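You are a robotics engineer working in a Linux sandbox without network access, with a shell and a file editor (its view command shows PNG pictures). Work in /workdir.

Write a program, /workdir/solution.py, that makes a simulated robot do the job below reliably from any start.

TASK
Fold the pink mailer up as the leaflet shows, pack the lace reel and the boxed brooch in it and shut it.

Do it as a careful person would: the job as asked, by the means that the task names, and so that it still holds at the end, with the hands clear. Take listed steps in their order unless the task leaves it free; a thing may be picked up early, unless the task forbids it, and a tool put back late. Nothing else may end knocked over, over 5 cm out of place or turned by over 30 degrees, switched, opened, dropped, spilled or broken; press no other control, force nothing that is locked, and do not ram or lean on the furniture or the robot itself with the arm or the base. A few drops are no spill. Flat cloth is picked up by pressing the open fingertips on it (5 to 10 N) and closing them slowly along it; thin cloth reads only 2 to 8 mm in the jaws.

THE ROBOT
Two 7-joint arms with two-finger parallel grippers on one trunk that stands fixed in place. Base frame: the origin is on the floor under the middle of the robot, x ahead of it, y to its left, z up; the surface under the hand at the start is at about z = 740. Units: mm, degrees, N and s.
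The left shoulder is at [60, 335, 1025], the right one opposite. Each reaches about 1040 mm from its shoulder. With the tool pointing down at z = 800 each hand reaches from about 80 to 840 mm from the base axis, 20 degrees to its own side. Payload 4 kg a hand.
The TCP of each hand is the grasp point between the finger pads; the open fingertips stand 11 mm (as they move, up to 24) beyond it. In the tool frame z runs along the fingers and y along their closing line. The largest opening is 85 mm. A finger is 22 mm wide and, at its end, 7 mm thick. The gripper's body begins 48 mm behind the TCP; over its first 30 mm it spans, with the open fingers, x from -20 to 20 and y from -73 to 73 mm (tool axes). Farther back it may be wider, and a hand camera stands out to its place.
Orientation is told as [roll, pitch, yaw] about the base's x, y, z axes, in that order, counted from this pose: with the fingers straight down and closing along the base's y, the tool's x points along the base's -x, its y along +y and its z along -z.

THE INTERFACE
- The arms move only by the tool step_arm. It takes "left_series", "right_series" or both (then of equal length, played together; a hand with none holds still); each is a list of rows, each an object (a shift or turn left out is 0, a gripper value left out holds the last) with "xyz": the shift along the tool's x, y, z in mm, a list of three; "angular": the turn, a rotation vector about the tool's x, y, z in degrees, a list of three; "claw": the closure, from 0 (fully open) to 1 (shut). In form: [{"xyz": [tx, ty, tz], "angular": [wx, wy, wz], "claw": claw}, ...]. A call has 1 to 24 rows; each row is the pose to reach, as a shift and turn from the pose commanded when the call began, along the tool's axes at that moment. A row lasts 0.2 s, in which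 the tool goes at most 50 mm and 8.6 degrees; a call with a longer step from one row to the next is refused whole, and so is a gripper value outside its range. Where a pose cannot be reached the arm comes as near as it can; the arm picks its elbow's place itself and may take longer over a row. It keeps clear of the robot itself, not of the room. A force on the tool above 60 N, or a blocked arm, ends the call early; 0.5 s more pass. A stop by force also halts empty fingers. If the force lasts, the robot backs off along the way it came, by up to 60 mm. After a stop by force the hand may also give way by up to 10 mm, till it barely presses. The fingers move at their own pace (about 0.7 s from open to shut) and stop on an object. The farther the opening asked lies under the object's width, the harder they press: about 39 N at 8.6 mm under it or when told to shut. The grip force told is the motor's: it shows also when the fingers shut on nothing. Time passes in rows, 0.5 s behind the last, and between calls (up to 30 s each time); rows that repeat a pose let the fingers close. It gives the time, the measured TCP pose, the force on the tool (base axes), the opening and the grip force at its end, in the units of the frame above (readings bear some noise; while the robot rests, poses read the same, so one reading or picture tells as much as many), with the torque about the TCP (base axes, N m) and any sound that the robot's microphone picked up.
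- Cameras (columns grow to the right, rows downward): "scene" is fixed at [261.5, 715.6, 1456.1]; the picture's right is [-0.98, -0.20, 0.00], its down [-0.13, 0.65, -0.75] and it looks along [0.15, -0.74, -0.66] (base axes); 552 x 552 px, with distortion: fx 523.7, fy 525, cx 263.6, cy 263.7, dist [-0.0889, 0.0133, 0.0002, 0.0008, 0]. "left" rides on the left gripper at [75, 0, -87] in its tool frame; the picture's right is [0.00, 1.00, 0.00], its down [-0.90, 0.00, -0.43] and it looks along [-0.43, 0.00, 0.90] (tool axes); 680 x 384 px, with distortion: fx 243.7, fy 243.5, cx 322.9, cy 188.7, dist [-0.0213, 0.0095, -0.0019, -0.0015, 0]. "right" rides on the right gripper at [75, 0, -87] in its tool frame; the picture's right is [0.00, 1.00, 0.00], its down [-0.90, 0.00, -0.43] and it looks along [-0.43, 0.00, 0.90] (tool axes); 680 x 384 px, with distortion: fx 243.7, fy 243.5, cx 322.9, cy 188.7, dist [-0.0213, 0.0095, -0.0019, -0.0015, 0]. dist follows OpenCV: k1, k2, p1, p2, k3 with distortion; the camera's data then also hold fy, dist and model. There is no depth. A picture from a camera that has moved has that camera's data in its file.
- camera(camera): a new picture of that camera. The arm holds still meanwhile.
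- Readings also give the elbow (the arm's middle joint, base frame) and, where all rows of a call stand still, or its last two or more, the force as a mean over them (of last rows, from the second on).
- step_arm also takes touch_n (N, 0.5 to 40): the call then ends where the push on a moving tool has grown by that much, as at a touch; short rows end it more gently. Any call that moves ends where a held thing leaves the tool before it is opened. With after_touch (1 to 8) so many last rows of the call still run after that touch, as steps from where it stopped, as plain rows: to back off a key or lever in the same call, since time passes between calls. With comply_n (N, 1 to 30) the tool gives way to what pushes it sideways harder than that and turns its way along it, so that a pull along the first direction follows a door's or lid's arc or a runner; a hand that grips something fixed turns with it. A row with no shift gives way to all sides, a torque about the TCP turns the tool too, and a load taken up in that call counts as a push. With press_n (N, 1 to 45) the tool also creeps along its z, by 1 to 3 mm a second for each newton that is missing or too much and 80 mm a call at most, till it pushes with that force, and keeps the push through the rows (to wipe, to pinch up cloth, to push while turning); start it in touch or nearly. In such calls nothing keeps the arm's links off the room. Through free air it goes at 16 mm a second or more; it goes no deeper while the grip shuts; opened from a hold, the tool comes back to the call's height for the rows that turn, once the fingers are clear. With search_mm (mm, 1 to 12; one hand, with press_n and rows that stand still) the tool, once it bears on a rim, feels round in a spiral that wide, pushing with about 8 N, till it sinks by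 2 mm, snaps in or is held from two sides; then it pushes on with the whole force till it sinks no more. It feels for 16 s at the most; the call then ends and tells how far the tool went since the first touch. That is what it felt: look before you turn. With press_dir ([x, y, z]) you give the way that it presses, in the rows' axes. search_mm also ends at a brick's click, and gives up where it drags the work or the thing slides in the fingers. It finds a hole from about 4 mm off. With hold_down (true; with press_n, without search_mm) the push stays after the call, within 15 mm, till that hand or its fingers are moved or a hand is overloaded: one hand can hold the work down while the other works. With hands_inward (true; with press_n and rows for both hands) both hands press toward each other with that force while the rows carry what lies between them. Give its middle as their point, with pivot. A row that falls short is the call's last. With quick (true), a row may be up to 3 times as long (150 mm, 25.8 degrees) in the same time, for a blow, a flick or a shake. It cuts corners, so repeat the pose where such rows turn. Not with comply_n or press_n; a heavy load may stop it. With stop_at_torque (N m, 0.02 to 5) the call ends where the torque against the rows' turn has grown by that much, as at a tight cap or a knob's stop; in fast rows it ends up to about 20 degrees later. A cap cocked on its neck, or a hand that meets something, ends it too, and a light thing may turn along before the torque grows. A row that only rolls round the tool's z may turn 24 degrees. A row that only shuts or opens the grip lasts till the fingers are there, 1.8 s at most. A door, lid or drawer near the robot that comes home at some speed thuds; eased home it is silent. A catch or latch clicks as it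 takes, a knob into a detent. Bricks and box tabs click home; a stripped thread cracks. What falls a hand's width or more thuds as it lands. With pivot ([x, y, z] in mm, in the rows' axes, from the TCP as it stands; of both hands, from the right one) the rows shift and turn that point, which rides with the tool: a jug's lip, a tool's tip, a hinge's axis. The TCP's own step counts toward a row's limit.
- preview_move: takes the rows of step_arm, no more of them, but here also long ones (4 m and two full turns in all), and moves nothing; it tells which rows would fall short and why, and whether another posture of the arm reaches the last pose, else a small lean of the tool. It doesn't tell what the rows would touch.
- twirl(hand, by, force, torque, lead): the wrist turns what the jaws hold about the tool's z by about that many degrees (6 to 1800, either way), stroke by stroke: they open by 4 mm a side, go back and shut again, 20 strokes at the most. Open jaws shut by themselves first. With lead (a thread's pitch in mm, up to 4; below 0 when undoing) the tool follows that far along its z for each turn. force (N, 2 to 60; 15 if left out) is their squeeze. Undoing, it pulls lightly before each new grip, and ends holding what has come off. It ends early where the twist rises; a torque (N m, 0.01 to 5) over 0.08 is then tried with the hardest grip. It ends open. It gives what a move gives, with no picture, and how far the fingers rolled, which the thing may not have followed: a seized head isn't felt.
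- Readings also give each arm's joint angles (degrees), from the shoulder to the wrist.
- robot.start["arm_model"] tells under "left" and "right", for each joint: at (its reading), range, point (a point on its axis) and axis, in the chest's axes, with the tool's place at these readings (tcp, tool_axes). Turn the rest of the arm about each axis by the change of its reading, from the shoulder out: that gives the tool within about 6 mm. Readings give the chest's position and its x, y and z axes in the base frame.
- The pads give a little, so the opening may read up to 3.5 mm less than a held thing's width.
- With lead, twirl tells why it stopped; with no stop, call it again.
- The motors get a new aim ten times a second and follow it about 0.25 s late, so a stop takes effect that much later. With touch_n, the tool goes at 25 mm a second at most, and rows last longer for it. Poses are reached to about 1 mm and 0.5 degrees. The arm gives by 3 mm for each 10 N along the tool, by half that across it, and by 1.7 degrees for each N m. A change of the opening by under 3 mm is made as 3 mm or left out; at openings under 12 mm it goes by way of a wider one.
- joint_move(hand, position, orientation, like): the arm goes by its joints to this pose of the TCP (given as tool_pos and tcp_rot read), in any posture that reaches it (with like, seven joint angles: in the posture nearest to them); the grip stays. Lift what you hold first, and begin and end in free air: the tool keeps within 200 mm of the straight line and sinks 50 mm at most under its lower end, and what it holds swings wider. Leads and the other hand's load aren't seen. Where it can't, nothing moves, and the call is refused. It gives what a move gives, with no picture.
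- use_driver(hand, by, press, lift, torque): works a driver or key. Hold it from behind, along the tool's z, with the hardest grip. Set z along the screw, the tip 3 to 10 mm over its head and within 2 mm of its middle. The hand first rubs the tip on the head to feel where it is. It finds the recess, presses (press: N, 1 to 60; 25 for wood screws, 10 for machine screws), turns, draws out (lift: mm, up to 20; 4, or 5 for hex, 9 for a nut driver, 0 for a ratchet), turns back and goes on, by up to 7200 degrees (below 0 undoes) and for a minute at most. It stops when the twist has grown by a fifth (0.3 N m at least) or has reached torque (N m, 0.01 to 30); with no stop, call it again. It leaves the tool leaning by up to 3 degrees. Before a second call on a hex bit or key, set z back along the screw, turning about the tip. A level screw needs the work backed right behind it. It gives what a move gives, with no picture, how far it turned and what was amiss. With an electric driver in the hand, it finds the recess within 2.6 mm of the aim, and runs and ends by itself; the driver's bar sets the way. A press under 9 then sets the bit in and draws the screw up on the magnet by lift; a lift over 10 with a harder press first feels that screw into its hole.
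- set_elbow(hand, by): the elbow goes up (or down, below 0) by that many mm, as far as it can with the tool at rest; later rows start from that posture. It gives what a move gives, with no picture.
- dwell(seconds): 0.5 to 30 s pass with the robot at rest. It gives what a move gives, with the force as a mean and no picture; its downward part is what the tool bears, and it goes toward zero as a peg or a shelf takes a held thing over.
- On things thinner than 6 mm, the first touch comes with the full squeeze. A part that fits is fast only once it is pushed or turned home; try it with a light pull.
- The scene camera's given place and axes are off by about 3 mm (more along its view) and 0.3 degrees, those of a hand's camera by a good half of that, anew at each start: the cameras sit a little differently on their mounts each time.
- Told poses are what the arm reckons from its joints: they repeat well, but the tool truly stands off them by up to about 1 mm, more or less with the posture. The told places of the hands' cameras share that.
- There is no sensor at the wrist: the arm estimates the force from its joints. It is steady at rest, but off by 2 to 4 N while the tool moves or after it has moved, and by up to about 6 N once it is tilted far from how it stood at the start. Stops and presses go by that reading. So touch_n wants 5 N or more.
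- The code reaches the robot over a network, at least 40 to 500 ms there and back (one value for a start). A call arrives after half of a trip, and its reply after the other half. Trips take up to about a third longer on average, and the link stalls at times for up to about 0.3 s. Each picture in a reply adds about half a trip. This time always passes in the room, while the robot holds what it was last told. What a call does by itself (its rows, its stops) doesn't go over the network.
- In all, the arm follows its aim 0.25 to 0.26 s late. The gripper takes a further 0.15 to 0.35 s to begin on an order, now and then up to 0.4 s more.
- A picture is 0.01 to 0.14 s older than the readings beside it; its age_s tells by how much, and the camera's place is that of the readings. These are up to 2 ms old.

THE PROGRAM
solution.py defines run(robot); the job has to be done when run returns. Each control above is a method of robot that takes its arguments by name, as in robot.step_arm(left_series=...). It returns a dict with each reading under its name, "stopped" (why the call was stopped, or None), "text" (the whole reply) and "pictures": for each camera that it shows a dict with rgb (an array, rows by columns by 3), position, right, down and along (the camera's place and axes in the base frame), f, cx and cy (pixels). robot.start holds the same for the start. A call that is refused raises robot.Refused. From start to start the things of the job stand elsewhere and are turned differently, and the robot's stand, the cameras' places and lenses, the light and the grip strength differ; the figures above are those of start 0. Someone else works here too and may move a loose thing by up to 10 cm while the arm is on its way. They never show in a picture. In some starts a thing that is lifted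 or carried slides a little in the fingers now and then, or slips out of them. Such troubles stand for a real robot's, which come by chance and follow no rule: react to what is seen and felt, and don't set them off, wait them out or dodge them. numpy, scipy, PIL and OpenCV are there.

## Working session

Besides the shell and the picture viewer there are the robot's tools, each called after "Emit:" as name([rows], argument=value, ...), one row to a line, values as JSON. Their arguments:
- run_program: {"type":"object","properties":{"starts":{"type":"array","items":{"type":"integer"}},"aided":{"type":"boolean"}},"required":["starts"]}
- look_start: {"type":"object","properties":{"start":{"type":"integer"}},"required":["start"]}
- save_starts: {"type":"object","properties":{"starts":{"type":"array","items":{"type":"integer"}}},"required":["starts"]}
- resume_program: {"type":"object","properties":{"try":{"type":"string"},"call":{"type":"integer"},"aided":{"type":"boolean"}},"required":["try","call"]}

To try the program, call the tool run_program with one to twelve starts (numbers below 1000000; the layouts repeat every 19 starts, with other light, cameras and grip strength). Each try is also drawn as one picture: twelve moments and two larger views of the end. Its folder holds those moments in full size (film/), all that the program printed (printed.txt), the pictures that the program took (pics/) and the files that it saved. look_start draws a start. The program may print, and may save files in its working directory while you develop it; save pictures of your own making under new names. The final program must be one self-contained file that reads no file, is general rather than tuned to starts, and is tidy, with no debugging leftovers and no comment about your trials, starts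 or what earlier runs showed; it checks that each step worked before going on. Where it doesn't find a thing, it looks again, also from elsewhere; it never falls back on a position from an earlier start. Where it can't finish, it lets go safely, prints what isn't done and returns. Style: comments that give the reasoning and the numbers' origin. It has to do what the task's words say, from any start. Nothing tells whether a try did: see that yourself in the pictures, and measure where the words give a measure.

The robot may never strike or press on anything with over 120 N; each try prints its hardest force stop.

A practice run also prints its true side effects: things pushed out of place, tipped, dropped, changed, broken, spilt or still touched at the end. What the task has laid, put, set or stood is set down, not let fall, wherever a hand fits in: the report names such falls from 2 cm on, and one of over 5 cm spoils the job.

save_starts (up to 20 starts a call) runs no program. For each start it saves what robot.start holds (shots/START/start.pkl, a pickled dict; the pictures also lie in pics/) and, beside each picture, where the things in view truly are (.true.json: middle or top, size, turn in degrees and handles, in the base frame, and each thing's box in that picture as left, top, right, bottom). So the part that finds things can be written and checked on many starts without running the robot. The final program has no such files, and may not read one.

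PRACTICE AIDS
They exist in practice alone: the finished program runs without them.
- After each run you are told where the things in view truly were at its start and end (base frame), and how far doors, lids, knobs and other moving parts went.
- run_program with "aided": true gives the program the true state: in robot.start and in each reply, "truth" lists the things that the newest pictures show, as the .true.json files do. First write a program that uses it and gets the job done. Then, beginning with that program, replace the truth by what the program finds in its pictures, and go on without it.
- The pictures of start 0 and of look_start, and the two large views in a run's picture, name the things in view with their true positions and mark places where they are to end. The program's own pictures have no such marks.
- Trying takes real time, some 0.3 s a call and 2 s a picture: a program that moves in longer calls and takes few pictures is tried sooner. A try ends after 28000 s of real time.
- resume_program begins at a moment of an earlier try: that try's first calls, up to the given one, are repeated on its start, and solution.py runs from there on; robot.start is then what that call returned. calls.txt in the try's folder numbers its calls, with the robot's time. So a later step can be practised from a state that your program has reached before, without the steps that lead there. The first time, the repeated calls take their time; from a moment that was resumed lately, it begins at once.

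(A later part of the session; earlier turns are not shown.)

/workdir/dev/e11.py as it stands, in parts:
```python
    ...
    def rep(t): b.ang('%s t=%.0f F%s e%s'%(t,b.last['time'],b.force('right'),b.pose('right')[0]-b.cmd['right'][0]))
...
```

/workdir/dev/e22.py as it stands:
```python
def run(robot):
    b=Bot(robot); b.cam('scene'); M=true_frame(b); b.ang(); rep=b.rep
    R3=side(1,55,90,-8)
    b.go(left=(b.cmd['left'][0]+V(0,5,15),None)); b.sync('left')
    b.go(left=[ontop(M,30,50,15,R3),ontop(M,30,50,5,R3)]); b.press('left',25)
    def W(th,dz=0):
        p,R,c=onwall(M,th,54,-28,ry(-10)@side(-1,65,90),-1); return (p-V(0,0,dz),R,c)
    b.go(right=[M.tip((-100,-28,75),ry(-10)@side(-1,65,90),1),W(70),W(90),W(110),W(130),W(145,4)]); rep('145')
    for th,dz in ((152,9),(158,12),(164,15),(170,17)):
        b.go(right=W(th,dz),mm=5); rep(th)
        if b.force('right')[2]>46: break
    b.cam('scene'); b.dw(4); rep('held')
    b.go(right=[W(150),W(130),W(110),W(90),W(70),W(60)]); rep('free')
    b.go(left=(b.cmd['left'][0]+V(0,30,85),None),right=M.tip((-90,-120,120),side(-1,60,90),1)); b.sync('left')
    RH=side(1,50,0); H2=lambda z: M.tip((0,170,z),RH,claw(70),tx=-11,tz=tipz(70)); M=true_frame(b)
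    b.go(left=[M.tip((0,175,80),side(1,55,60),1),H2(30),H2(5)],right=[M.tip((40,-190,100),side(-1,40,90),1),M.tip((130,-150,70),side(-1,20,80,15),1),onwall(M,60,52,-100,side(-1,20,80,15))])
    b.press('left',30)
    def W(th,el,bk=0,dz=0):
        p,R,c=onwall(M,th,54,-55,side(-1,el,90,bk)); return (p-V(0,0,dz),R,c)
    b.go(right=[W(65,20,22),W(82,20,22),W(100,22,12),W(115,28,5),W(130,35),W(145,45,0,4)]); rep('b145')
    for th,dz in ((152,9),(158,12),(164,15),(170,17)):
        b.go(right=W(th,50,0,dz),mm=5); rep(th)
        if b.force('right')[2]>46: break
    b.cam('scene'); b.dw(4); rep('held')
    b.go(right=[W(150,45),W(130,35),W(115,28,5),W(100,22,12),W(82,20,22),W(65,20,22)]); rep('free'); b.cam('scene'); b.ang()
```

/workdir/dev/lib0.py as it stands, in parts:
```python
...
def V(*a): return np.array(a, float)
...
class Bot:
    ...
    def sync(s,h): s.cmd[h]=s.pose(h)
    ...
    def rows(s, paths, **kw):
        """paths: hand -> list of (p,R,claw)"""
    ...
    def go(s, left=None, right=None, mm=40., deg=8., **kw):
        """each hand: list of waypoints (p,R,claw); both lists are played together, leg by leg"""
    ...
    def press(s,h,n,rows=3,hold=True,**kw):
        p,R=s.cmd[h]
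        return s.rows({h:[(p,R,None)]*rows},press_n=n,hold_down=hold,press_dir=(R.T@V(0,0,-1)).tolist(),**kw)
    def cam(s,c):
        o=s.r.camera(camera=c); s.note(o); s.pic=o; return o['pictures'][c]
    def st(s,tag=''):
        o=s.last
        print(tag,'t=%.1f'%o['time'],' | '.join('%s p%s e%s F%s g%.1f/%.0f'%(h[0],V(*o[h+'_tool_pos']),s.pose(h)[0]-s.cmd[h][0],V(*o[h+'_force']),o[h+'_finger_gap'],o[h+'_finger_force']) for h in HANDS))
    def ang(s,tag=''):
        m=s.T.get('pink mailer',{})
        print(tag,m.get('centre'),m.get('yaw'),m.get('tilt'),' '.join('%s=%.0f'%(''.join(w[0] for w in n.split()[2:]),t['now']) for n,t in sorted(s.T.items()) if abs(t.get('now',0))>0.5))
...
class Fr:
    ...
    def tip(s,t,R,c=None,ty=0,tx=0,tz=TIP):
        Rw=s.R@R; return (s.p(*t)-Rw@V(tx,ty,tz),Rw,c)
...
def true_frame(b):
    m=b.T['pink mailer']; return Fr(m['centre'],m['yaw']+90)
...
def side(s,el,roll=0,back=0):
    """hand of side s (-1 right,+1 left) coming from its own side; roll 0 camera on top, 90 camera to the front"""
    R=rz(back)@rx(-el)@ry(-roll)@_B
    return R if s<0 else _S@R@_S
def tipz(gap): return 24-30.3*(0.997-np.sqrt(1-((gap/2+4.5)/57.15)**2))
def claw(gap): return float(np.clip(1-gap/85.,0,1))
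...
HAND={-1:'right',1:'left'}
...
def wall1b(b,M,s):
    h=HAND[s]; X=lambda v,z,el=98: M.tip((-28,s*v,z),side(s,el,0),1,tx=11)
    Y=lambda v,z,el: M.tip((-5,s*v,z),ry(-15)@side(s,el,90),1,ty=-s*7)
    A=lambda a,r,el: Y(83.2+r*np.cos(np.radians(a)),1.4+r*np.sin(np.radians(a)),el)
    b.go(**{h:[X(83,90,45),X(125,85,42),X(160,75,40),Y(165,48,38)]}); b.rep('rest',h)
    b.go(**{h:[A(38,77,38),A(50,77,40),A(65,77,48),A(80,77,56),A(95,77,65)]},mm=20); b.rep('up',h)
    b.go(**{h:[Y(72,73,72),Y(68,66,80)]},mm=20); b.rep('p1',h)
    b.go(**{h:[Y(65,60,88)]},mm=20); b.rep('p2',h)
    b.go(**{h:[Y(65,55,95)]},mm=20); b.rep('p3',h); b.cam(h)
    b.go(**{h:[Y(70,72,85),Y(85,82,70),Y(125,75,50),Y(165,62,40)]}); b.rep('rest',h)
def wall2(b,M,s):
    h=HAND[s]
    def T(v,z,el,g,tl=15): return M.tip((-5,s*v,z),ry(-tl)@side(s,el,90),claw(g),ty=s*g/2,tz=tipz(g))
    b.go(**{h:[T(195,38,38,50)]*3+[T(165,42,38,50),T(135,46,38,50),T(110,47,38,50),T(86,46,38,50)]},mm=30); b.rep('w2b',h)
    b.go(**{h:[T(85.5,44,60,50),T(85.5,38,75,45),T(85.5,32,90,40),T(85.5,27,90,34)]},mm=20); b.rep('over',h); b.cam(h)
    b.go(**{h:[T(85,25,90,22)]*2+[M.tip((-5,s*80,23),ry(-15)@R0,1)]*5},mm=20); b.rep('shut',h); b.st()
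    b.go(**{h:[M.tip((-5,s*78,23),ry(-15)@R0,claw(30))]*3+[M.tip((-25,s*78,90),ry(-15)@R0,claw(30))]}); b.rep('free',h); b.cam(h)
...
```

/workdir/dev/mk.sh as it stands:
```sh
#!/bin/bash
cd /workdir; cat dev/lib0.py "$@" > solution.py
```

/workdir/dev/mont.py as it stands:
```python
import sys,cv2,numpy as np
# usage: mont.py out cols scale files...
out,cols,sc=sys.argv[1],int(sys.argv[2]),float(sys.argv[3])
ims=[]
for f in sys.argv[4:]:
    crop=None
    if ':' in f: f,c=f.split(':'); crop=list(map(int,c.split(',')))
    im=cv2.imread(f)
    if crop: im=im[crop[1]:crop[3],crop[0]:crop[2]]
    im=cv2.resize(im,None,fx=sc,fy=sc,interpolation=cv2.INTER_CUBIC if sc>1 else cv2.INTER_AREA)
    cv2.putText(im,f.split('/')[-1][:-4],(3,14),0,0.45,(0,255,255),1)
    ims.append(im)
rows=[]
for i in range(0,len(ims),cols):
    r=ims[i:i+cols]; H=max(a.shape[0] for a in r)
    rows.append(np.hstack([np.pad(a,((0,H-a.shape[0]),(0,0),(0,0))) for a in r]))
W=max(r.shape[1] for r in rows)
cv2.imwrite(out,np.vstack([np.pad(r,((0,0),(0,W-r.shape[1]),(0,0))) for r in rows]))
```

Emit:
resume_program(try="runs/020_start0", call=45, aided=true)

```text
start 0: the program crashed; ended at 97 s after 5 calls; force stops 0; side effects: mailer is still touched; picture: runs/031_start0/film.png
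truly, at the start (base frame, mm): pink mailer middle [376.0, -24.0, 741.0], turned -91.0 degrees; lace reel middle [366.0, 316.0, 749.0], turned -76.0 degrees; pink mailer inside top [380.0, -24.0, 743.0], turned -91.0 degrees; boxed brooch middle [427.0, -339.0, 749.0], turned 124.0 degrees; pink mailer right back ear middle [455.0, -128.0, 741.0], turned to 0.0 degrees (shut 90.0, open 0.0); pink mailer right inner wall middle [373.0, -208.0, 741.0], turned to -0.0 degrees (shut 90.0, open 0.0); pink mailer right lid wing middle [538.0, -122.0, 741.0], turned to 0.0 degrees (shut 90.0, open 0.0); pink mailer right wall top middle [373.0, -174.0, 741.0], turned to -0.0 degrees (shut 90.0, open 0.0); pink mailer left inner wall middle [379.0, 160.0, 741.0], turned to -0.0 degrees (shut 90.0, open 0.0); pink mailer left wall top middle [378.0, 126.0, 741.0], turned to -0.0 degrees (shut 90.0, open 0.0); pink mailer left back ear middle [459.0, 77.0, 741.0], turned to 0.0 degrees (shut 90.0, open 0.0); pink mailer left outer wall middle [378.0, 91.0, 741.0], turned to -0.0 degrees (shut 90.0, open 0.0); pink mailer right outer wall middle [374.0, -139.0, 741.0], turned to -0.0 degrees (shut 90.0, open 0.0); pink mailer left lid wing middle [542.0, 68.0, 741.0], turned to 0.0 degrees (shut 90.0, open 0.0); pink mailer left front ear middle [296.0, 80.0, 741.0], turned to -0.0 degrees (shut 90.0, open 0.0); pink mailer back wall middle [459.0, -26.0, 741.0], turned to -0.0 degrees (shut 90.0, open 0.0)
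truly, at the end (base frame, mm): pink mailer middle [340.0, -14.0, 741.0], turned -92.0 degrees; lace reel middle [366.0, 316.0, 749.0], turned -76.0 degrees; pink mailer inside top [344.0, -14.0, 743.0], turned -92.0 degrees; boxed brooch middle [427.0, -339.0, 749.0], turned 124.0 degrees; pink mailer left back ear middle [406.0, 86.0, 770.0], turned to -5.3 degrees (shut 90.0, open 0.0); pink mailer left outer wall middle [344.0, 101.0, 742.0], turned to 0.1 degrees (shut 90.0, open 0.0); pink mailer back wall middle [400.0, -16.0, 772.0], turned to 73.9 degrees (shut 90.0, open 0.0); pink mailer left front ear middle [287.0, 91.0, 771.0], turned to -0.5 degrees (shut 90.0, open 0.0); pink mailer front wall middle [283.0, -12.0, 772.0], turned to 80.6 degrees (shut 90.0, open 0.0); pink mailer left wall top middle [345.0, 136.0, 742.0], turned to -0.9 degrees (shut 90.0, open 0.0); pink mailer right front ear middle [280.0, -114.0, 771.0], turned to -0.5 degrees (shut 90.0, open 0.0); pink mailer lid middle [409.0, -17.0, 852.0], turned to 15.7 degrees (shut 90.0, open 0.0); pink mailer left inner wall middle [347.0, 170.0, 742.0], turned to 0.8 degrees (shut 90.0, open 0.0); pink mailer right outer wall middle [336.0, -129.0, 742.0], turned to 0.0 degrees (shut 90.0, open 0.0); pink mailer right back ear middle [397.0, -119.0, 770.0], turned to -1.6 degrees (shut 90.0, open 0.0); pink mailer right wall top middle [334.0, -164.0, 742.0], turned to 0.1 degrees (shut 90.0, open 0.0)
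truly, parts that move: pink mailer right back ear turns from 90 (shut) to 0 (open) degrees: 0 at the start, -1.6 to 0 on the way, -1.6 at the end; pink mailer right inner wall turns from 90 (shut) to 0 (open) degrees: -0 at the start, -0 to -0 on the way, -0 at the end; pink mailer right lid wing turns from 90 (shut) to 0 (open) degrees: 0 at the start, 0 to 0 on the way, 0 at the end; pink mailer right wall top turns from 90 (shut) to 0 (open) degrees: -0 at the start, -0 to 0.1 on the way, 0.1 at the end; pink mailer left inner wall turns from 90 (shut) to 0 (open) degrees: -0 at the start, -0 to 0.9 on the way, 0.8 at the end; pink mailer left wall top turns from 90 (shut) to 0 (open) degrees: -0 at the start, -0.9 to -0 on the way, -0.9 at the end; pink mailer left back ear turns from 90 (shut) to 0 (open) degrees: 0 at the start, -5.3 to 0 on the way, -5.3 at the end; pink mailer left outer wall turns from 90 (shut) to 0 (open) degrees: -0 at the start, -0 to 0.2 on the way, 0.1 at the end
Traceback (most recent call last):
  File "solution.py", line 181, in run
    b.go(right=[M.tip((-100,-28,75),ry(-10)@side(-1,65,90),1),W(70),W(90),W(110),W(130),W(145,4)]); rep('145')
    ~~~~^^^^^^^^^^^^^^^^^^^^^^^^^^^^^^^^^^^^^^^^^^^^^^^^^^^^^^^^^^^^^^^^^^^^^^^^^^^^^^^^^^^^^^^^^^
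  File "solution.py", line 78, in go
    return s.rows(out,**kw)
           ~~~~~~^^^^^^^^^^
  File "solution.py", line 61, in rows
    if np.linalg.norm(e)>20: print('  OFF',h,e,s.last['text'][:300],s.last[h+'_joint angles']); raise RuntimeError('off')
                                                                                                ^^^^^^^^^^^^^^^^^^^^^^^^^
RuntimeError: off
```

```bash
cd /workdir; dev/L; d=$(ls -d runs/* | tail -1); python3 dev/mont.py v/a.png 3 1.6 $(for f in $(ls $d/pics/*scene.png | tail -3); do echo $f:170,120,470,400; done)
```

```text
/workdir/runs/031_start0
 [339.0, -17.0, 741.0] -90.0 0 bw=80 fw=81 lbe=-5 liw=1 llw=-5 lwt=-1 l=16 rbe=-2
  NEAR right 214
  OFF right [-89.3   2.6  42.4] time: 96.7
left_tool_pos: [367.5, 47.1, 763.9]
left_tcp_rot: [-35.3, -0.4, 7.9]
left_force: [-2.6, 5.2, 26.2]
left_still pressing with: 25
left_ft_torque: [-0.13, 0.05, 0.12]
left_finger_gap: 0.0
left_finger_force: 28.5
left_joint angles: [-4.8, 50.5, -34.8, 133.5, 23.0, -15.0, 133.8]
left_elbow: [3 [1.1, 51.9, -86.2, 144.9, 94.8, 54.0, 28.3]
```

View /workdir/v/a.png

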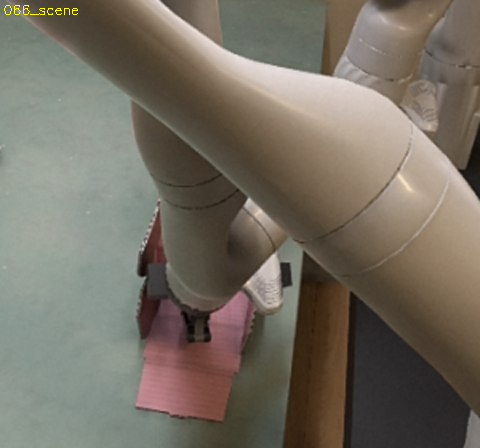

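```bash
cd /workdir; sed -i 's/R3=side(1,55,90,-8)/R3=side(1,55,90,0)/' dev/e22.py; sed -i 's/b.go(right=\[M.tip((-100,-28,75)/b.go(right=[M.tip((-100,-160,90),side(-1,60,60),1),M.tip((-100,-28,75)/' dev/e22.py; dev/mk.sh dev/e22.py
```

```text
(no output)
```

Emit:
resume_program(try="runs/022_start0", call=53, aided=true)

```text
start 0: the program crashed; ended at 118 s after 9 calls; force stops 0; side effects: mailer is still touched; mailer front is still touched; mailer right front ear is still touched; picture: runs/032_start0/film.png
truly, at the start (base frame, mm): pink mailer middle [376.0, -24.0, 741.0], turned -91.0 degrees; lace reel middle [366.0, 316.0, 749.0], turned -76.0 degrees; pink mailer inside top [380.0, -24.0, 743.0], turned -91.0 degrees; boxed brooch middle [427.0, -339.0, 749.0], turned 124.0 degrees; pink mailer right back ear middle [455.0, -128.0, 741.0], turned to 0.0 degrees (shut 90.0, open 0.0); pink mailer right inner wall middle [373.0, -208.0, 741.0], turned to -0.0 degrees (shut 90.0, open 0.0); pink mailer right lid wing middle [538.0, -122.0, 741.0], turned to 0.0 degrees (shut 90.0, open 0.0); pink mailer right wall top middle [373.0, -174.0, 741.0], turned to -0.0 degrees (shut 90.0, open 0.0); pink mailer left inner wall middle [379.0, 160.0, 741.0], turned to -0.0 degrees (shut 90.0, open 0.0); pink mailer left wall top middle [378.0, 126.0, 741.0], turned to -0.0 degrees (shut 90.0, open 0.0); pink mailer left back ear middle [459.0, 77.0, 741.0], turned to 0.0 degrees (shut 90.0, open 0.0); pink mailer left outer wall middle [378.0, 91.0, 741.0], turned to -0.0 degrees (shut 90.0, open 0.0); pink mailer right outer wall middle [374.0, -139.0, 741.0], turned to -0.0 degrees (shut 90.0, open 0.0); pink mailer left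 lid wing middle [542.0, 68.0, 741.0], turned to 0.0 degrees (shut 90.0, open 0.0); pink mailer left front ear middle [296.0, 80.0, 741.0], turned to -0.0 degrees (shut 90.0, open 0.0); pink mailer back wall middle [459.0, -26.0, 741.0], turned to -0.0 degrees (shut 90.0, open 0.0)
truly, at the end (base frame, mm): pink mailer middle [462.0, -9.0, 741.0], turned -93.0 degrees; lace reel middle [366.0, 316.0, 749.0], turned -76.0 degrees; pink mailer inside top [466.0, -9.0, 743.0], turned -93.0 degrees; boxed brooch middle [427.0, -339.0, 749.0], turned 124.0 degrees; pink mailer right front ear middle [428.0, -96.0, 771.0], turned to -66.5 degrees (shut 90.0, open 0.0); pink mailer front wall middle [440.0, -8.0, 752.0], turned to 160.9 degrees (shut 90.0, open 0.0); pink mailer left front ear middle [437.0, 78.0, 772.0], turned to -76.7 degrees (shut 90.0, open 0.0); pink mailer left back ear middle [531.0, 90.0, 770.0], turned to -5.3 degrees (shut 90.0, open 0.0); pink mailer left outer wall middle [469.0, 106.0, 742.0], turned to 0.1 degrees (shut 90.0, open 0.0); pink mailer back wall middle [523.0, -12.0, 772.0], turned to 72.7 degrees (shut 90.0, open 0.0); pink mailer right outer wall middle [456.0, -124.0, 742.0], turned to 0.3 degrees (shut 90.0, open 0.0); pink mailer right back ear middle [518.0, -115.0, 770.0], turned to -1.8 degrees (shut 90.0, open 0.0); pink mailer left wall top middle [471.0, 141.0, 742.0], turned to -0.9 degrees (shut 90.0, open 0.0); pink mailer left lid wing middle [542.0, 82.0, 851.0], turned to -5.3 degrees (shut 90.0, open 0.0); pink mailer right wall top middle [454.0, -158.0, 742.0], turned to 0.1 degrees (shut 90.0, open 0.0); pink mailer lid middle [534.0, -13.0, 852.0], turned to 15.4 degrees (shut 90.0, open 0.0)
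truly, parts that move: pink mailer right back ear turns from 90 (shut) to 0 (open) degrees: 0 at the start, -1.8 to 0 on the way, -1.8 at the end; pink mailer right inner wall turns from 90 (shut) to 0 (open) degrees: -0 at the start, -0 to -0 on the way, -0 at the end; pink mailer right lid wing turns from 90 (shut) to 0 (open) degrees: 0 at the start, 0 to 0.1 on the way, 0 at the end; pink mailer right wall top turns from 90 (shut) to 0 (open) degrees: -0 at the start, -0 to 0.1 on the way, 0.1 at the end; pink mailer left inner wall turns from 90 (shut) to 0 (open) degrees: -0 at the start, -0 to 0.8 on the way, 0.8 at the end; pink mailer left wall top turns from 90 (shut) to 0 (open) degrees: -0 at the start, -0.9 to -0 on the way, -0.9 at the end; pink mailer left back ear turns from 90 (shut) to 0 (open) degrees: 0 at the start, -5.3 to 0 on the way, -5.3 at the end; pink mailer left outer wall turns from 90 (shut) to 0 (open) degrees: -0 at the start, -0 to 0.1 on the way, 0.1 at the end
Traceback (most recent call last):
  File "solution.py", line 183, in run
    b.go(right=W(th,dz),mm=5); rep(th)
    ~~~~^^^^^^^^^^^^^^^^^^^^^
  File "solution.py", line 78, in go
    return s.rows(out,**kw)
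           ~~~~~~^^^^^^^^^^
  File "solution.py", line 61, in rows
    if np.linalg.norm(e)>20: print('  OFF',h,e,s.last['text'][:300],s.last[h+'_joint angles']); raise RuntimeError('off')
                                                                                                ^^^^^^^^^^^^^^^^^^^^^^^^^
RuntimeError: off
```

```bash
cd /workdir; dev/L; d=$(ls -d runs/* | tail -1); python3 dev/mont.py v/a.png 3 1.6 $(for f in $(ls $d/pics/*scene.png | tail -3); do echo $f:90,120,390,400; done)
```

```text
/workdir/runs/032_start0
 [457.0, -13.0, 741.0] -90.0 0 bw=74 fw=81 lbe=-5 liw=1 lwt=-1 l=15 rbe=-2
145 t=113 F[-7.2 -2.   7.8] e[-2.6 -0.7  2.9] [462.0, -9.0, 741.0] -93.0 0 bw=73 fw=140 lbe=-5 lfe=-9 liw=1 lwt=-1 l=15 rbe=-2 rfe=-9
152 t=114 F[-7.9 -4.4 16.1] e[-1.8 -1.   6.8] [462.0, -9.0, 741.0] -93.0 0 bw=73 fw=148 lbe=-5 lfe=-30 liw=1 lwt=-1 l=15 rbe=-2 rfe=-30
158 t=116 F[-5.  -3.5 16.6] e[-0.9 -1.2  6.3] [462.0, -9.0, 741.0] -93.0 0 bw=73 fw=159 lbe=-5 lfe=-69 liw=1 lwt=-1 l=15 rbe=-2 rfe=-66
164 t=117 F[-10.2  -6.5  32.9] e[-2.8 -0.8 14.1] [462.0, -9.0, 741.0] -93.0 0 bw=73 fw=160 lbe=-5 lfe=-74 liw=1 lwt=-1 l=15 rbe=-2 rfe=-66
  OFF right [-4.3 -0.8 21.9] time: 118.1
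left_tool_pos: [487.5, 51.1, 764.1]
left_tcp_rot: [-35.4, -0.5, 0.0]
left_force: [-4.0, 7.2, 24.6]
left_still pressing with: 25
left_ft_torque: [-0.37, 0.01, 0.15]
left_finger_gap: 0.0
left_finger_force: 28.6
left_joint angles: [-19.5, 64.0, -53.0, 107.2, 36.3, 18.6, 138.0]
left_elbow: [ [-20.6, 78.0, -82.8, 118.7, 96.5, 55.5, 81.0]
```

View /workdir/v/a.png

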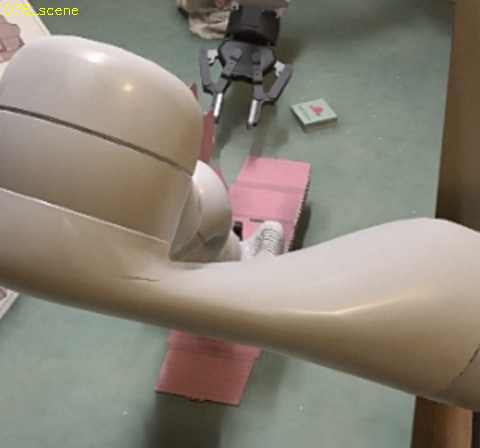

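```bash
cd /workdir
sed -n 72,78p runs/030_start0/calls.txt
cat >> dev/lib0.py <<'E'
def unpinch(b,M,s):
    h=HAND[s]; b.go(**{h:[(None,None,claw(35))]*3+[M.tip((-52,s*66,90),side(s,60,0),claw(35))]}); b.sync(h)
def hold_ears(b,M,s):
    h=HAND[s]; R=side(s,25,0); E=lambda z,g,v=73: M.tip((1,s*v,z),R,claw(g),tx=-11,tz=tipz(g))
    b.go(**{h:[E(100,58,120),E(75,58),E(62,58)]}); b.press(h,14,hold=False); b.rep('on ears',h)
    p,R=b.cmd[h]; b.rows({h:[(p-R[:,2]*2,R,claw(26))]*6},press_n=18,hold_down=True,press_dir=(R.T@V(0,0,-1)).tolist()); b.rep('drawn',h); b.st(); b.cam(h)
E
cat > dev/e23.py <<'E'
def run(robot):
    b=Bot(robot); b.cam('scene'); M=true_frame(b); b.ang()
    X=lambda v,z,el=98: M.tip((-28,v,z),side(1,el,0),1,tx=11)
    b.go(left=[X(83,90,45),X(125,85,42),X(160,75,40)])
    unpinch(b,M,-1); b.rep('free'); hold_ears(b,M,-1); M=true_frame(b)
    wall1b(b,M,1); wall2(b,M,1)
E
sed -i 's/b.go(\*\*{h:\[X(83,90,45),X(125,85,42),X(160,75,40),Y(165,48,38)\]})/b.go(**{h:[Y(165,48,38)]})/' dev/lib0.py
dev/mk.sh dev/e23.py
```

```text
72 151.5 s step_arm
73 153.2 s step_arm
74 156.9 s step_arm
75 159.9 s step_arm
76 161.4 s step_arm
77 163.1 s step_arm
78 167.6 s step_arm
```

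```bash
cd /workdir; ls dev runs | head -100; nproc; free -g
```

```text
dev:
L
e1.py
e10.py
e11.py
e12.py
e13.py
e14.py
e15.py
e16.py
e17.py
e18.py
e19.py
e2.py
e20.py
e21.py
e22.py
e23.py
e3.py
e4.py
e5.py
e6.py
e7.py
e8.py
e9.py
g1.py
geo.py
lib0.py
mk.sh
mont.py
t1.py
vis.py

runs:
002_start0
003_start0
004_start0
005_start0
006_start0
007_start0
008_start0
009_start0
010_start0
011_start0
012_start0
013_start0
014_start0
015_start0
016_start0
017_start0
018_start0
019_start0
020_start0
021_start0
022_start0
023_start0
024_start0
025_start0
026_start0
027_start0
028_start0
029_start0
030_start0
031_start0
032_start0
2
               total        used        free      shared  buff/cache   available
Mem:               3           0           3           0           0           3
Swap:              0           0           0
```

```bash
cd /workdir; cat dev/lib0.py; echo ------; cat dev/e23.py; cat dev/mk.sh dev/L
```

```text
import numpy as np, cv2, time, os, json
from scipy.spatial.transform import Rotation as Rot
np.set_printoptions(suppress=True, precision=1, linewidth=200)
_LOG=open('log.txt','w')
import builtins
def print(*a): builtins.print(*a,file=_LOG,flush=True)
R0 = np.diag([-1., 1., -1.])
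def V(*a): return np.array(a, float)
def unit(v): v=np.asarray(v,float); return v/np.linalg.norm(v)
def rx(a): return Rot.from_euler('x', a, degrees=True).as_matrix()
def ry(a): return Rot.from_euler('y', a, degrees=True).as_matrix()
def rz(a): return Rot.from_euler('z', a, degrees=True).as_matrix()
def rv(axis,a): return Rot.from_rotvec(unit(axis)*np.radians(a)).as_matrix()
def rpy(r): return Rot.from_euler('xyz', r, degrees=True).as_matrix() @ R0
def to_rpy(R): return Rot.from_matrix(R @ R0.T).as_euler('xyz', degrees=True)
def frame(z, y):
    z=unit(z); y=np.asarray(y,float); y=unit(y-z*(y@z)); return np.c_[np.cross(y,z), y, z]
HANDS=('left','right')
class Bot:
    def __init__(s, robot):
        s.r=robot; s.last=robot.start; s.cmd={}; s.claw={}; s.T={}
        for h in HANDS: s.sync(h); s.claw[h]=None
        s.note(robot.start)
    def note(s, o):
        for t in o.get('truth',[]) or []: s.T[t['name']]=t
    def pose(s,h): return V(*s.last[h+'_tool_pos']), rpy(s.last[h+'_tcp_rot'])
    def sync(s,h): s.cmd[h]=s.pose(h)
    def force(s,h): return V(*s.last[h+'_force'])
    def rows(s, paths, **kw):
        """paths: hand -> list of (p,R,claw)"""
        n=max(len(p) for p in paths.values())
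        for h,path in paths.items():
            d=min(np.linalg.norm(p-309.5*R[:,2]-V(60,335 if h=='left' else -335,1025)) for p,R,c in path)
            if d<262: print('  NEAR',h,round(d))
        for i in range(0,n,24):
            a={}
            end={}
            for h,path in paths.items():
                path=(list(path)+[path[-1]]*(n-len(path)))[i:i+24]
                p0,Q=s.cmd[h]; rows=[]
                for p,R,c in path:
                    row={'xyz':(Q.T@(p-p0)).tolist(),'angular':Rot.from_matrix(Q.T@R).as_rotvec(degrees=True).tolist()}
                    if c is not None: row['claw']=float(c); s.claw[h]=c
                    rows.append(row)
                a[h+'_series']=rows; end[h]=path[-1][:2]
            s.last=s.r.step_arm(**a,**kw); s.note(s.last)
            s.cmd.update(end)
            for k in s.last:
                if ('sound' in k or 'heard' in k) and s.last[k]: print('  SOUND',k,s.last[k])
            if 'click' in s.last['text'] or 'thud' in s.last['text']: print('  TEXT',[l for l in s.last['text'].split('\n') if 'click' in l or 'thud' in l])
            if s.last['stopped']:
                print('  stopped:',s.last['stopped'][:90])
                for h in paths: s.sync(h)
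                if 'held thing' in s.last['stopped'] and not getattr(s,'carry',0):
                    return s.go(**{h:paths[h][-1] for h in paths},**kw)
                return False
            if 'press_n' in kw or 'comply_n' in kw:
                for h in paths: s.sync(h)
            for h in paths:
                e=s.pose(h)[0]-s.cmd[h][0]
                if np.linalg.norm(e)>20: print('  OFF',h,e,s.last['text'][:300],s.last[h+'_joint angles']); raise RuntimeError('off')
        return True
    def go(s, left=None, right=None, mm=40., deg=8., **kw):
        """each hand: list of waypoints (p,R,claw); both lists are played together, leg by leg"""
        W={h:(w if isinstance(w,list) else [w]) for h,w in (('left',left),('right',right)) if w is not None}
        n=max(len(w) for w in W.values()); cur={h:s.cmd[h] for h in W}; out={h:[] for h in W}
        for k in range(n):
            tg={}; m=1
            for h,w in W.items():
                t=w[min(k,len(w)-1)]; p=cur[h][0] if t[0] is None else np.asarray(t[0],float); R=cur[h][1] if t[1] is None else t[1]
                d=Rot.from_matrix(cur[h][1].T@R).as_rotvec()
                tg[h]=(p,R,t[2] if len(t)>2 else None,d)
                m=max(m,int(np.ceil(max(np.linalg.norm(p-cur[h][0])/mm,np.degrees(np.linalg.norm(d))/deg)-1e-6)))
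            for h,(p,R,c,d) in tg.items():
                for j in range(1,m+1):
                    out[h].append((cur[h][0]+(p-cur[h][0])*j/m, cur[h][1]@Rot.from_rotvec(d*j/m).as_matrix(), c))
                cur[h]=(p,R)
        return s.rows(out,**kw)
    def press(s,h,n,rows=3,hold=True,**kw):
        p,R=s.cmd[h]
        return s.rows({h:[(p,R,None)]*rows},press_n=n,hold_down=hold,press_dir=(R.T@V(0,0,-1)).tolist(),**kw)
    def cam(s,c):
        o=s.r.camera(camera=c); s.note(o); s.pic=o; return o['pictures'][c]
    def st(s,tag=''):
        o=s.last
        print(tag,'t=%.1f'%o['time'],' | '.join('%s p%s e%s F%s g%.1f/%.0f'%(h[0],V(*o[h+'_tool_pos']),s.pose(h)[0]-s.cmd[h][0],V(*o[h+'_force']),o[h+'_finger_gap'],o[h+'_finger_force']) for h in HANDS))
    def ang(s,tag=''):
        m=s.T.get('pink mailer',{})
        print(tag,m.get('centre'),m.get('yaw'),m.get('tilt'),' '.join('%s=%.0f'%(''.join(w[0] for w in n.split()[2:]),t['now']) for n,t in sorted(s.T.items()) if abs(t.get('now',0))>0.5))
TIP=24.
class Fr:
    """mailer frame: origin on the table under the base's middle"""
    def __init__(s,c,yaw): s.c=V(c[0],c[1],740.); s.R=rz(yaw); s.yaw=yaw
    def p(s,*a): return s.c+s.R@V(*a)
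    def tip(s,t,R,c=None,ty=0,tx=0,tz=TIP):
        Rw=s.R@R; return (s.p(*t)-Rw@V(tx,ty,tz),Rw,c)
    def inv(s,p): return s.R.T@(np.asarray(p,float)-s.c)
def true_frame(b):
    m=b.T['pink mailer']; return Fr(m['centre'],m['yaw']+90)
_B=np.array([[0,1,0],[0,0,1],[1,0,0.]]); _S=np.diag([1.,-1,1])
def side(s,el,roll=0,back=0):
    """hand of side s (-1 right,+1 left) coming from its own side; roll 0 camera on top, 90 camera to the front"""
    R=rz(back)@rx(-el)@ry(-roll)@_B
    return R if s<0 else _S@R@_S
def tipz(gap): return 24-30.3*(0.997-np.sqrt(1-((gap/2+4.5)/57.15)**2))
def claw(gap): return float(np.clip(1-gap/85.,0,1))
def _lift(s,h,d=V(0,0,30),c=None):
    s.go(**{h:(s.cmd[h][0]+d,None,c)}); s.sync(h)
Bot.lift=_lift
def _dw(s,t): s.last=s.r.dwell(seconds=t); s.note(s.last)
Bot.dw=_dw
def onwall(M,th,r,y,R,sx=1):
    """shut tip against the outer face of the back (sx=1) or front (-1) wall at angle th"""
    a=np.radians(th); u=V(sx*np.cos(a),0,np.sin(a)); n=V(-sx*np.sin(a),0,np.cos(a))
    d=max((R@V(i*11,j*7,0))@n for i in (1,-1) for j in (1,-1))
    return M.tip(V(sx*51.6,y,1.4)+r*u-(1.4+d)*n,R,1)
def ontop(M,x,y,z,R):
    """lowest corner of shut tip at height z"""
    d=max(-(R@V(i*11,j*7,0))[2] for i in (1,-1) for j in (1,-1))
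    return M.tip((x,y,z+d),R,1)
def onarc(M,a,r,y,R,th):
    """shut tip behind a flap of direction th, contact at polar (a,r) about the back crease"""
    a=np.radians(a); t=np.radians(th); n=V(-np.sin(t),0,np.cos(t))
    d=max((R@V(i*11,j*7,0))@n for i in (1,-1) for j in (1,-1))
    return M.tip(V(51.6+r*np.cos(a),y,1.4+r*np.sin(a))-d*n,R,1)
def _rep(b,t,h='right'): b.ang('%s t=%.0f F%s e%s'%(t,b.last['time'],b.force(h),b.pose(h)[0]-b.cmd[h][0]))
Bot.rep=_rep
HAND={-1:'right',1:'left'}
CORN=[V(i*11,j*7,0) for i in (1,-1) for j in (1,-1)]+[V(i*11,j*13,-6) for i in (1,-1) for j in (1,-1)]
def ear(b,M,s,sx,pre=[]):
    h=HAND[s]; R=side(s,28,0,-sx*(16 if sx>0 else 10))
    def P(a,r):
        a=np.radians(a); u=V(-sx*np.sin(a),s*np.cos(a),0); n=V(-sx*np.cos(a),-s*np.sin(a),0)
        c=max((R@k for k in CORN),key=lambda c:c@n)
        t=V(sx*53,s*79.8,0)+r*u-1.4*n-c; t[2]=17
        return M.tip(t,R,1)
    Q=lambda u,v,z=17: M.tip((sx*u,s*v,z),R,1)
    b.go(**{h:pre+[Q(84,150,25),Q(82,114)]+[P(a,r) for a,r in ((10,40),(35,39),(60,37),(85,35),(110,34),(130,33),(150,32),(171,32))]},mm=30); b.rep('in',h)
    b.go(**{h:[P(a,r) for a,r in ((171,32),(150,32),(125,33),(100,34))]+[Q(22,105),Q(22,145,22)]},mm=30); b.rep('out',h)
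def pinch_front(b,M,s,other=None):
    RP=side(s,60,0); P=lambda z,g,v=42: M.tip((-51.8,s*v,z),RP,claw(g)); h=HAND[s]
    kw={h:[M.tip((-55,s*120,120),side(s,45),claw(35)),P(80,35,66),P(38,35)]}
    if other: kw[HAND[-s]]=other
    b.go(**kw); b.go(**{h:[P(38,0)]*4}); b.press(h,20); b.rep('hold',h)
def wall1(b,M,s,pre=[]):
    h=HAND[s]; X=lambda v,z,el=98: M.tip((-28,s*v,z),side(s,el,0),1,tx=11)
    A=lambda a,r,el: X(83.2+r*np.cos(np.radians(a)),1.4+r*np.sin(np.radians(a)),el)
    b.go(**{h:pre+[X(230,50),X(226,6)]})
    b.go(**{h:[X(224,-1.5),X(216,-1.5),X(207.5,-1.5),X(207.5,-1.5),X(207.3,5),X(206,12),X(202.5,22),X(195,33,95),X(184,42,88),X(172,47,80),X(161,49,72)]},mm=20); b.rep('lift',h)
    b.go(**{h:[A(45,90.5,66),A(60,89.5,60)]},mm=20); b.rep('arc',h)
    b.go(**{h:[A(75,88.5,55),A(90,88,50),A(105,87.5,45),A(118,87,45)]},mm=25); b.rep('peak',h)
def wall1b(b,M,s):
    h=HAND[s]; X=lambda v,z,el=98: M.tip((-28,s*v,z),side(s,el,0),1,tx=11)
    Y=lambda v,z,el: M.tip((-5,s*v,z),ry(-15)@side(s,el,90),1,ty=-s*7)
    A=lambda a,r,el: Y(83.2+r*np.cos(np.radians(a)),1.4+r*np.sin(np.radians(a)),el)
    b.go(**{h:[Y(165,48,38)]}); b.rep('rest',h)
    b.go(**{h:[A(38,77,38),A(50,77,40),A(65,77,48),A(80,77,56),A(95,77,65)]},mm=20); b.rep('up',h)
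    b.go(**{h:[Y(72,73,72),Y(68,66,80)]},mm=20); b.rep('p1',h)
    b.go(**{h:[Y(65,60,88)]},mm=20); b.rep('p2',h)
    b.go(**{h:[Y(65,55,95)]},mm=20); b.rep('p3',h); b.cam(h)
    b.go(**{h:[Y(70,72,85),Y(85,82,70),Y(125,75,50),Y(165,62,40)]}); b.rep('rest',h)
def wall2(b,M,s):
    h=HAND[s]
    def T(v,z,el,g,tl=15): return M.tip((-5,s*v,z),ry(-tl)@side(s,el,90),claw(g),ty=s*g/2,tz=tipz(g))
    b.go(**{h:[T(195,38,38,50)]*3+[T(165,42,38,50),T(135,46,38,50),T(110,47,38,50),T(86,46,38,50)]},mm=30); b.rep('w2b',h)
    b.go(**{h:[T(85.5,44,60,50),T(85.5,38,75,45),T(85.5,32,90,40),T(85.5,27,90,34)]},mm=20); b.rep('over',h); b.cam(h)
    b.go(**{h:[T(85,25,90,22)]*2+[M.tip((-5,s*80,23),ry(-15)@R0,1)]*5},mm=20); b.rep('shut',h); b.st()
    b.go(**{h:[M.tip((-5,s*78,23),ry(-15)@R0,claw(30))]*3+[M.tip((-25,s*78,90),ry(-15)@R0,claw(30))]}); b.rep('free',h); b.cam(h)
def nudge(b,M,s):
    h=HAND[s]; R=side(s,15,-30,28)
    W=lambda th,y=62: onwall(M,th,45,s*y,R)
    b.go(**{h:[M.tip((95,s*150,45),R,1),W(55,110),W(55),W(75),W(97),W(97)]}); b.rep('nudge',h)
    b.go(**{h:[W(62),W(60,150)]}); b.rep('nudged',h)
def unpinch(b,M,s):
    h=HAND[s]; b.go(**{h:[(None,None,claw(35))]*3+[M.tip((-52,s*66,90),side(s,60,0),claw(35))]}); b.sync(h)
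def hold_ears(b,M,s):
    h=HAND[s]; R=side(s,25,0); E=lambda z,g,v=73: M.tip((1,s*v,z),R,claw(g),tx=-11,tz=tipz(g))
    b.go(**{h:[E(100,58,120),E(75,58),E(62,58)]}); b.press(h,14,hold=False); b.rep('on ears',h)
    p,R=b.cmd[h]; b.rows({h:[(p-R[:,2]*2,R,claw(26))]*6},press_n=18,hold_down=True,press_dir=(R.T@V(0,0,-1)).tolist()); b.rep('drawn',h); b.st(); b.cam(h)
------
def run(robot):
    b=Bot(robot); b.cam('scene'); M=true_frame(b); b.ang()
    X=lambda v,z,el=98: M.tip((-28,v,z),side(1,el,0),1,tx=11)
    b.go(left=[X(83,90,45),X(125,85,42),X(160,75,40)])
    unpinch(b,M,-1); b.rep('free'); hold_ears(b,M,-1); M=true_frame(b)
    wall1b(b,M,1); wall2(b,M,1)
#!/bin/bash
cd /workdir; cat dev/lib0.py "$@" > solution.py
#!/bin/bash
d=$(ls -d /workdir/runs/* | tail -1); echo $d; cat $d/log.txt | cut -c1-220
```

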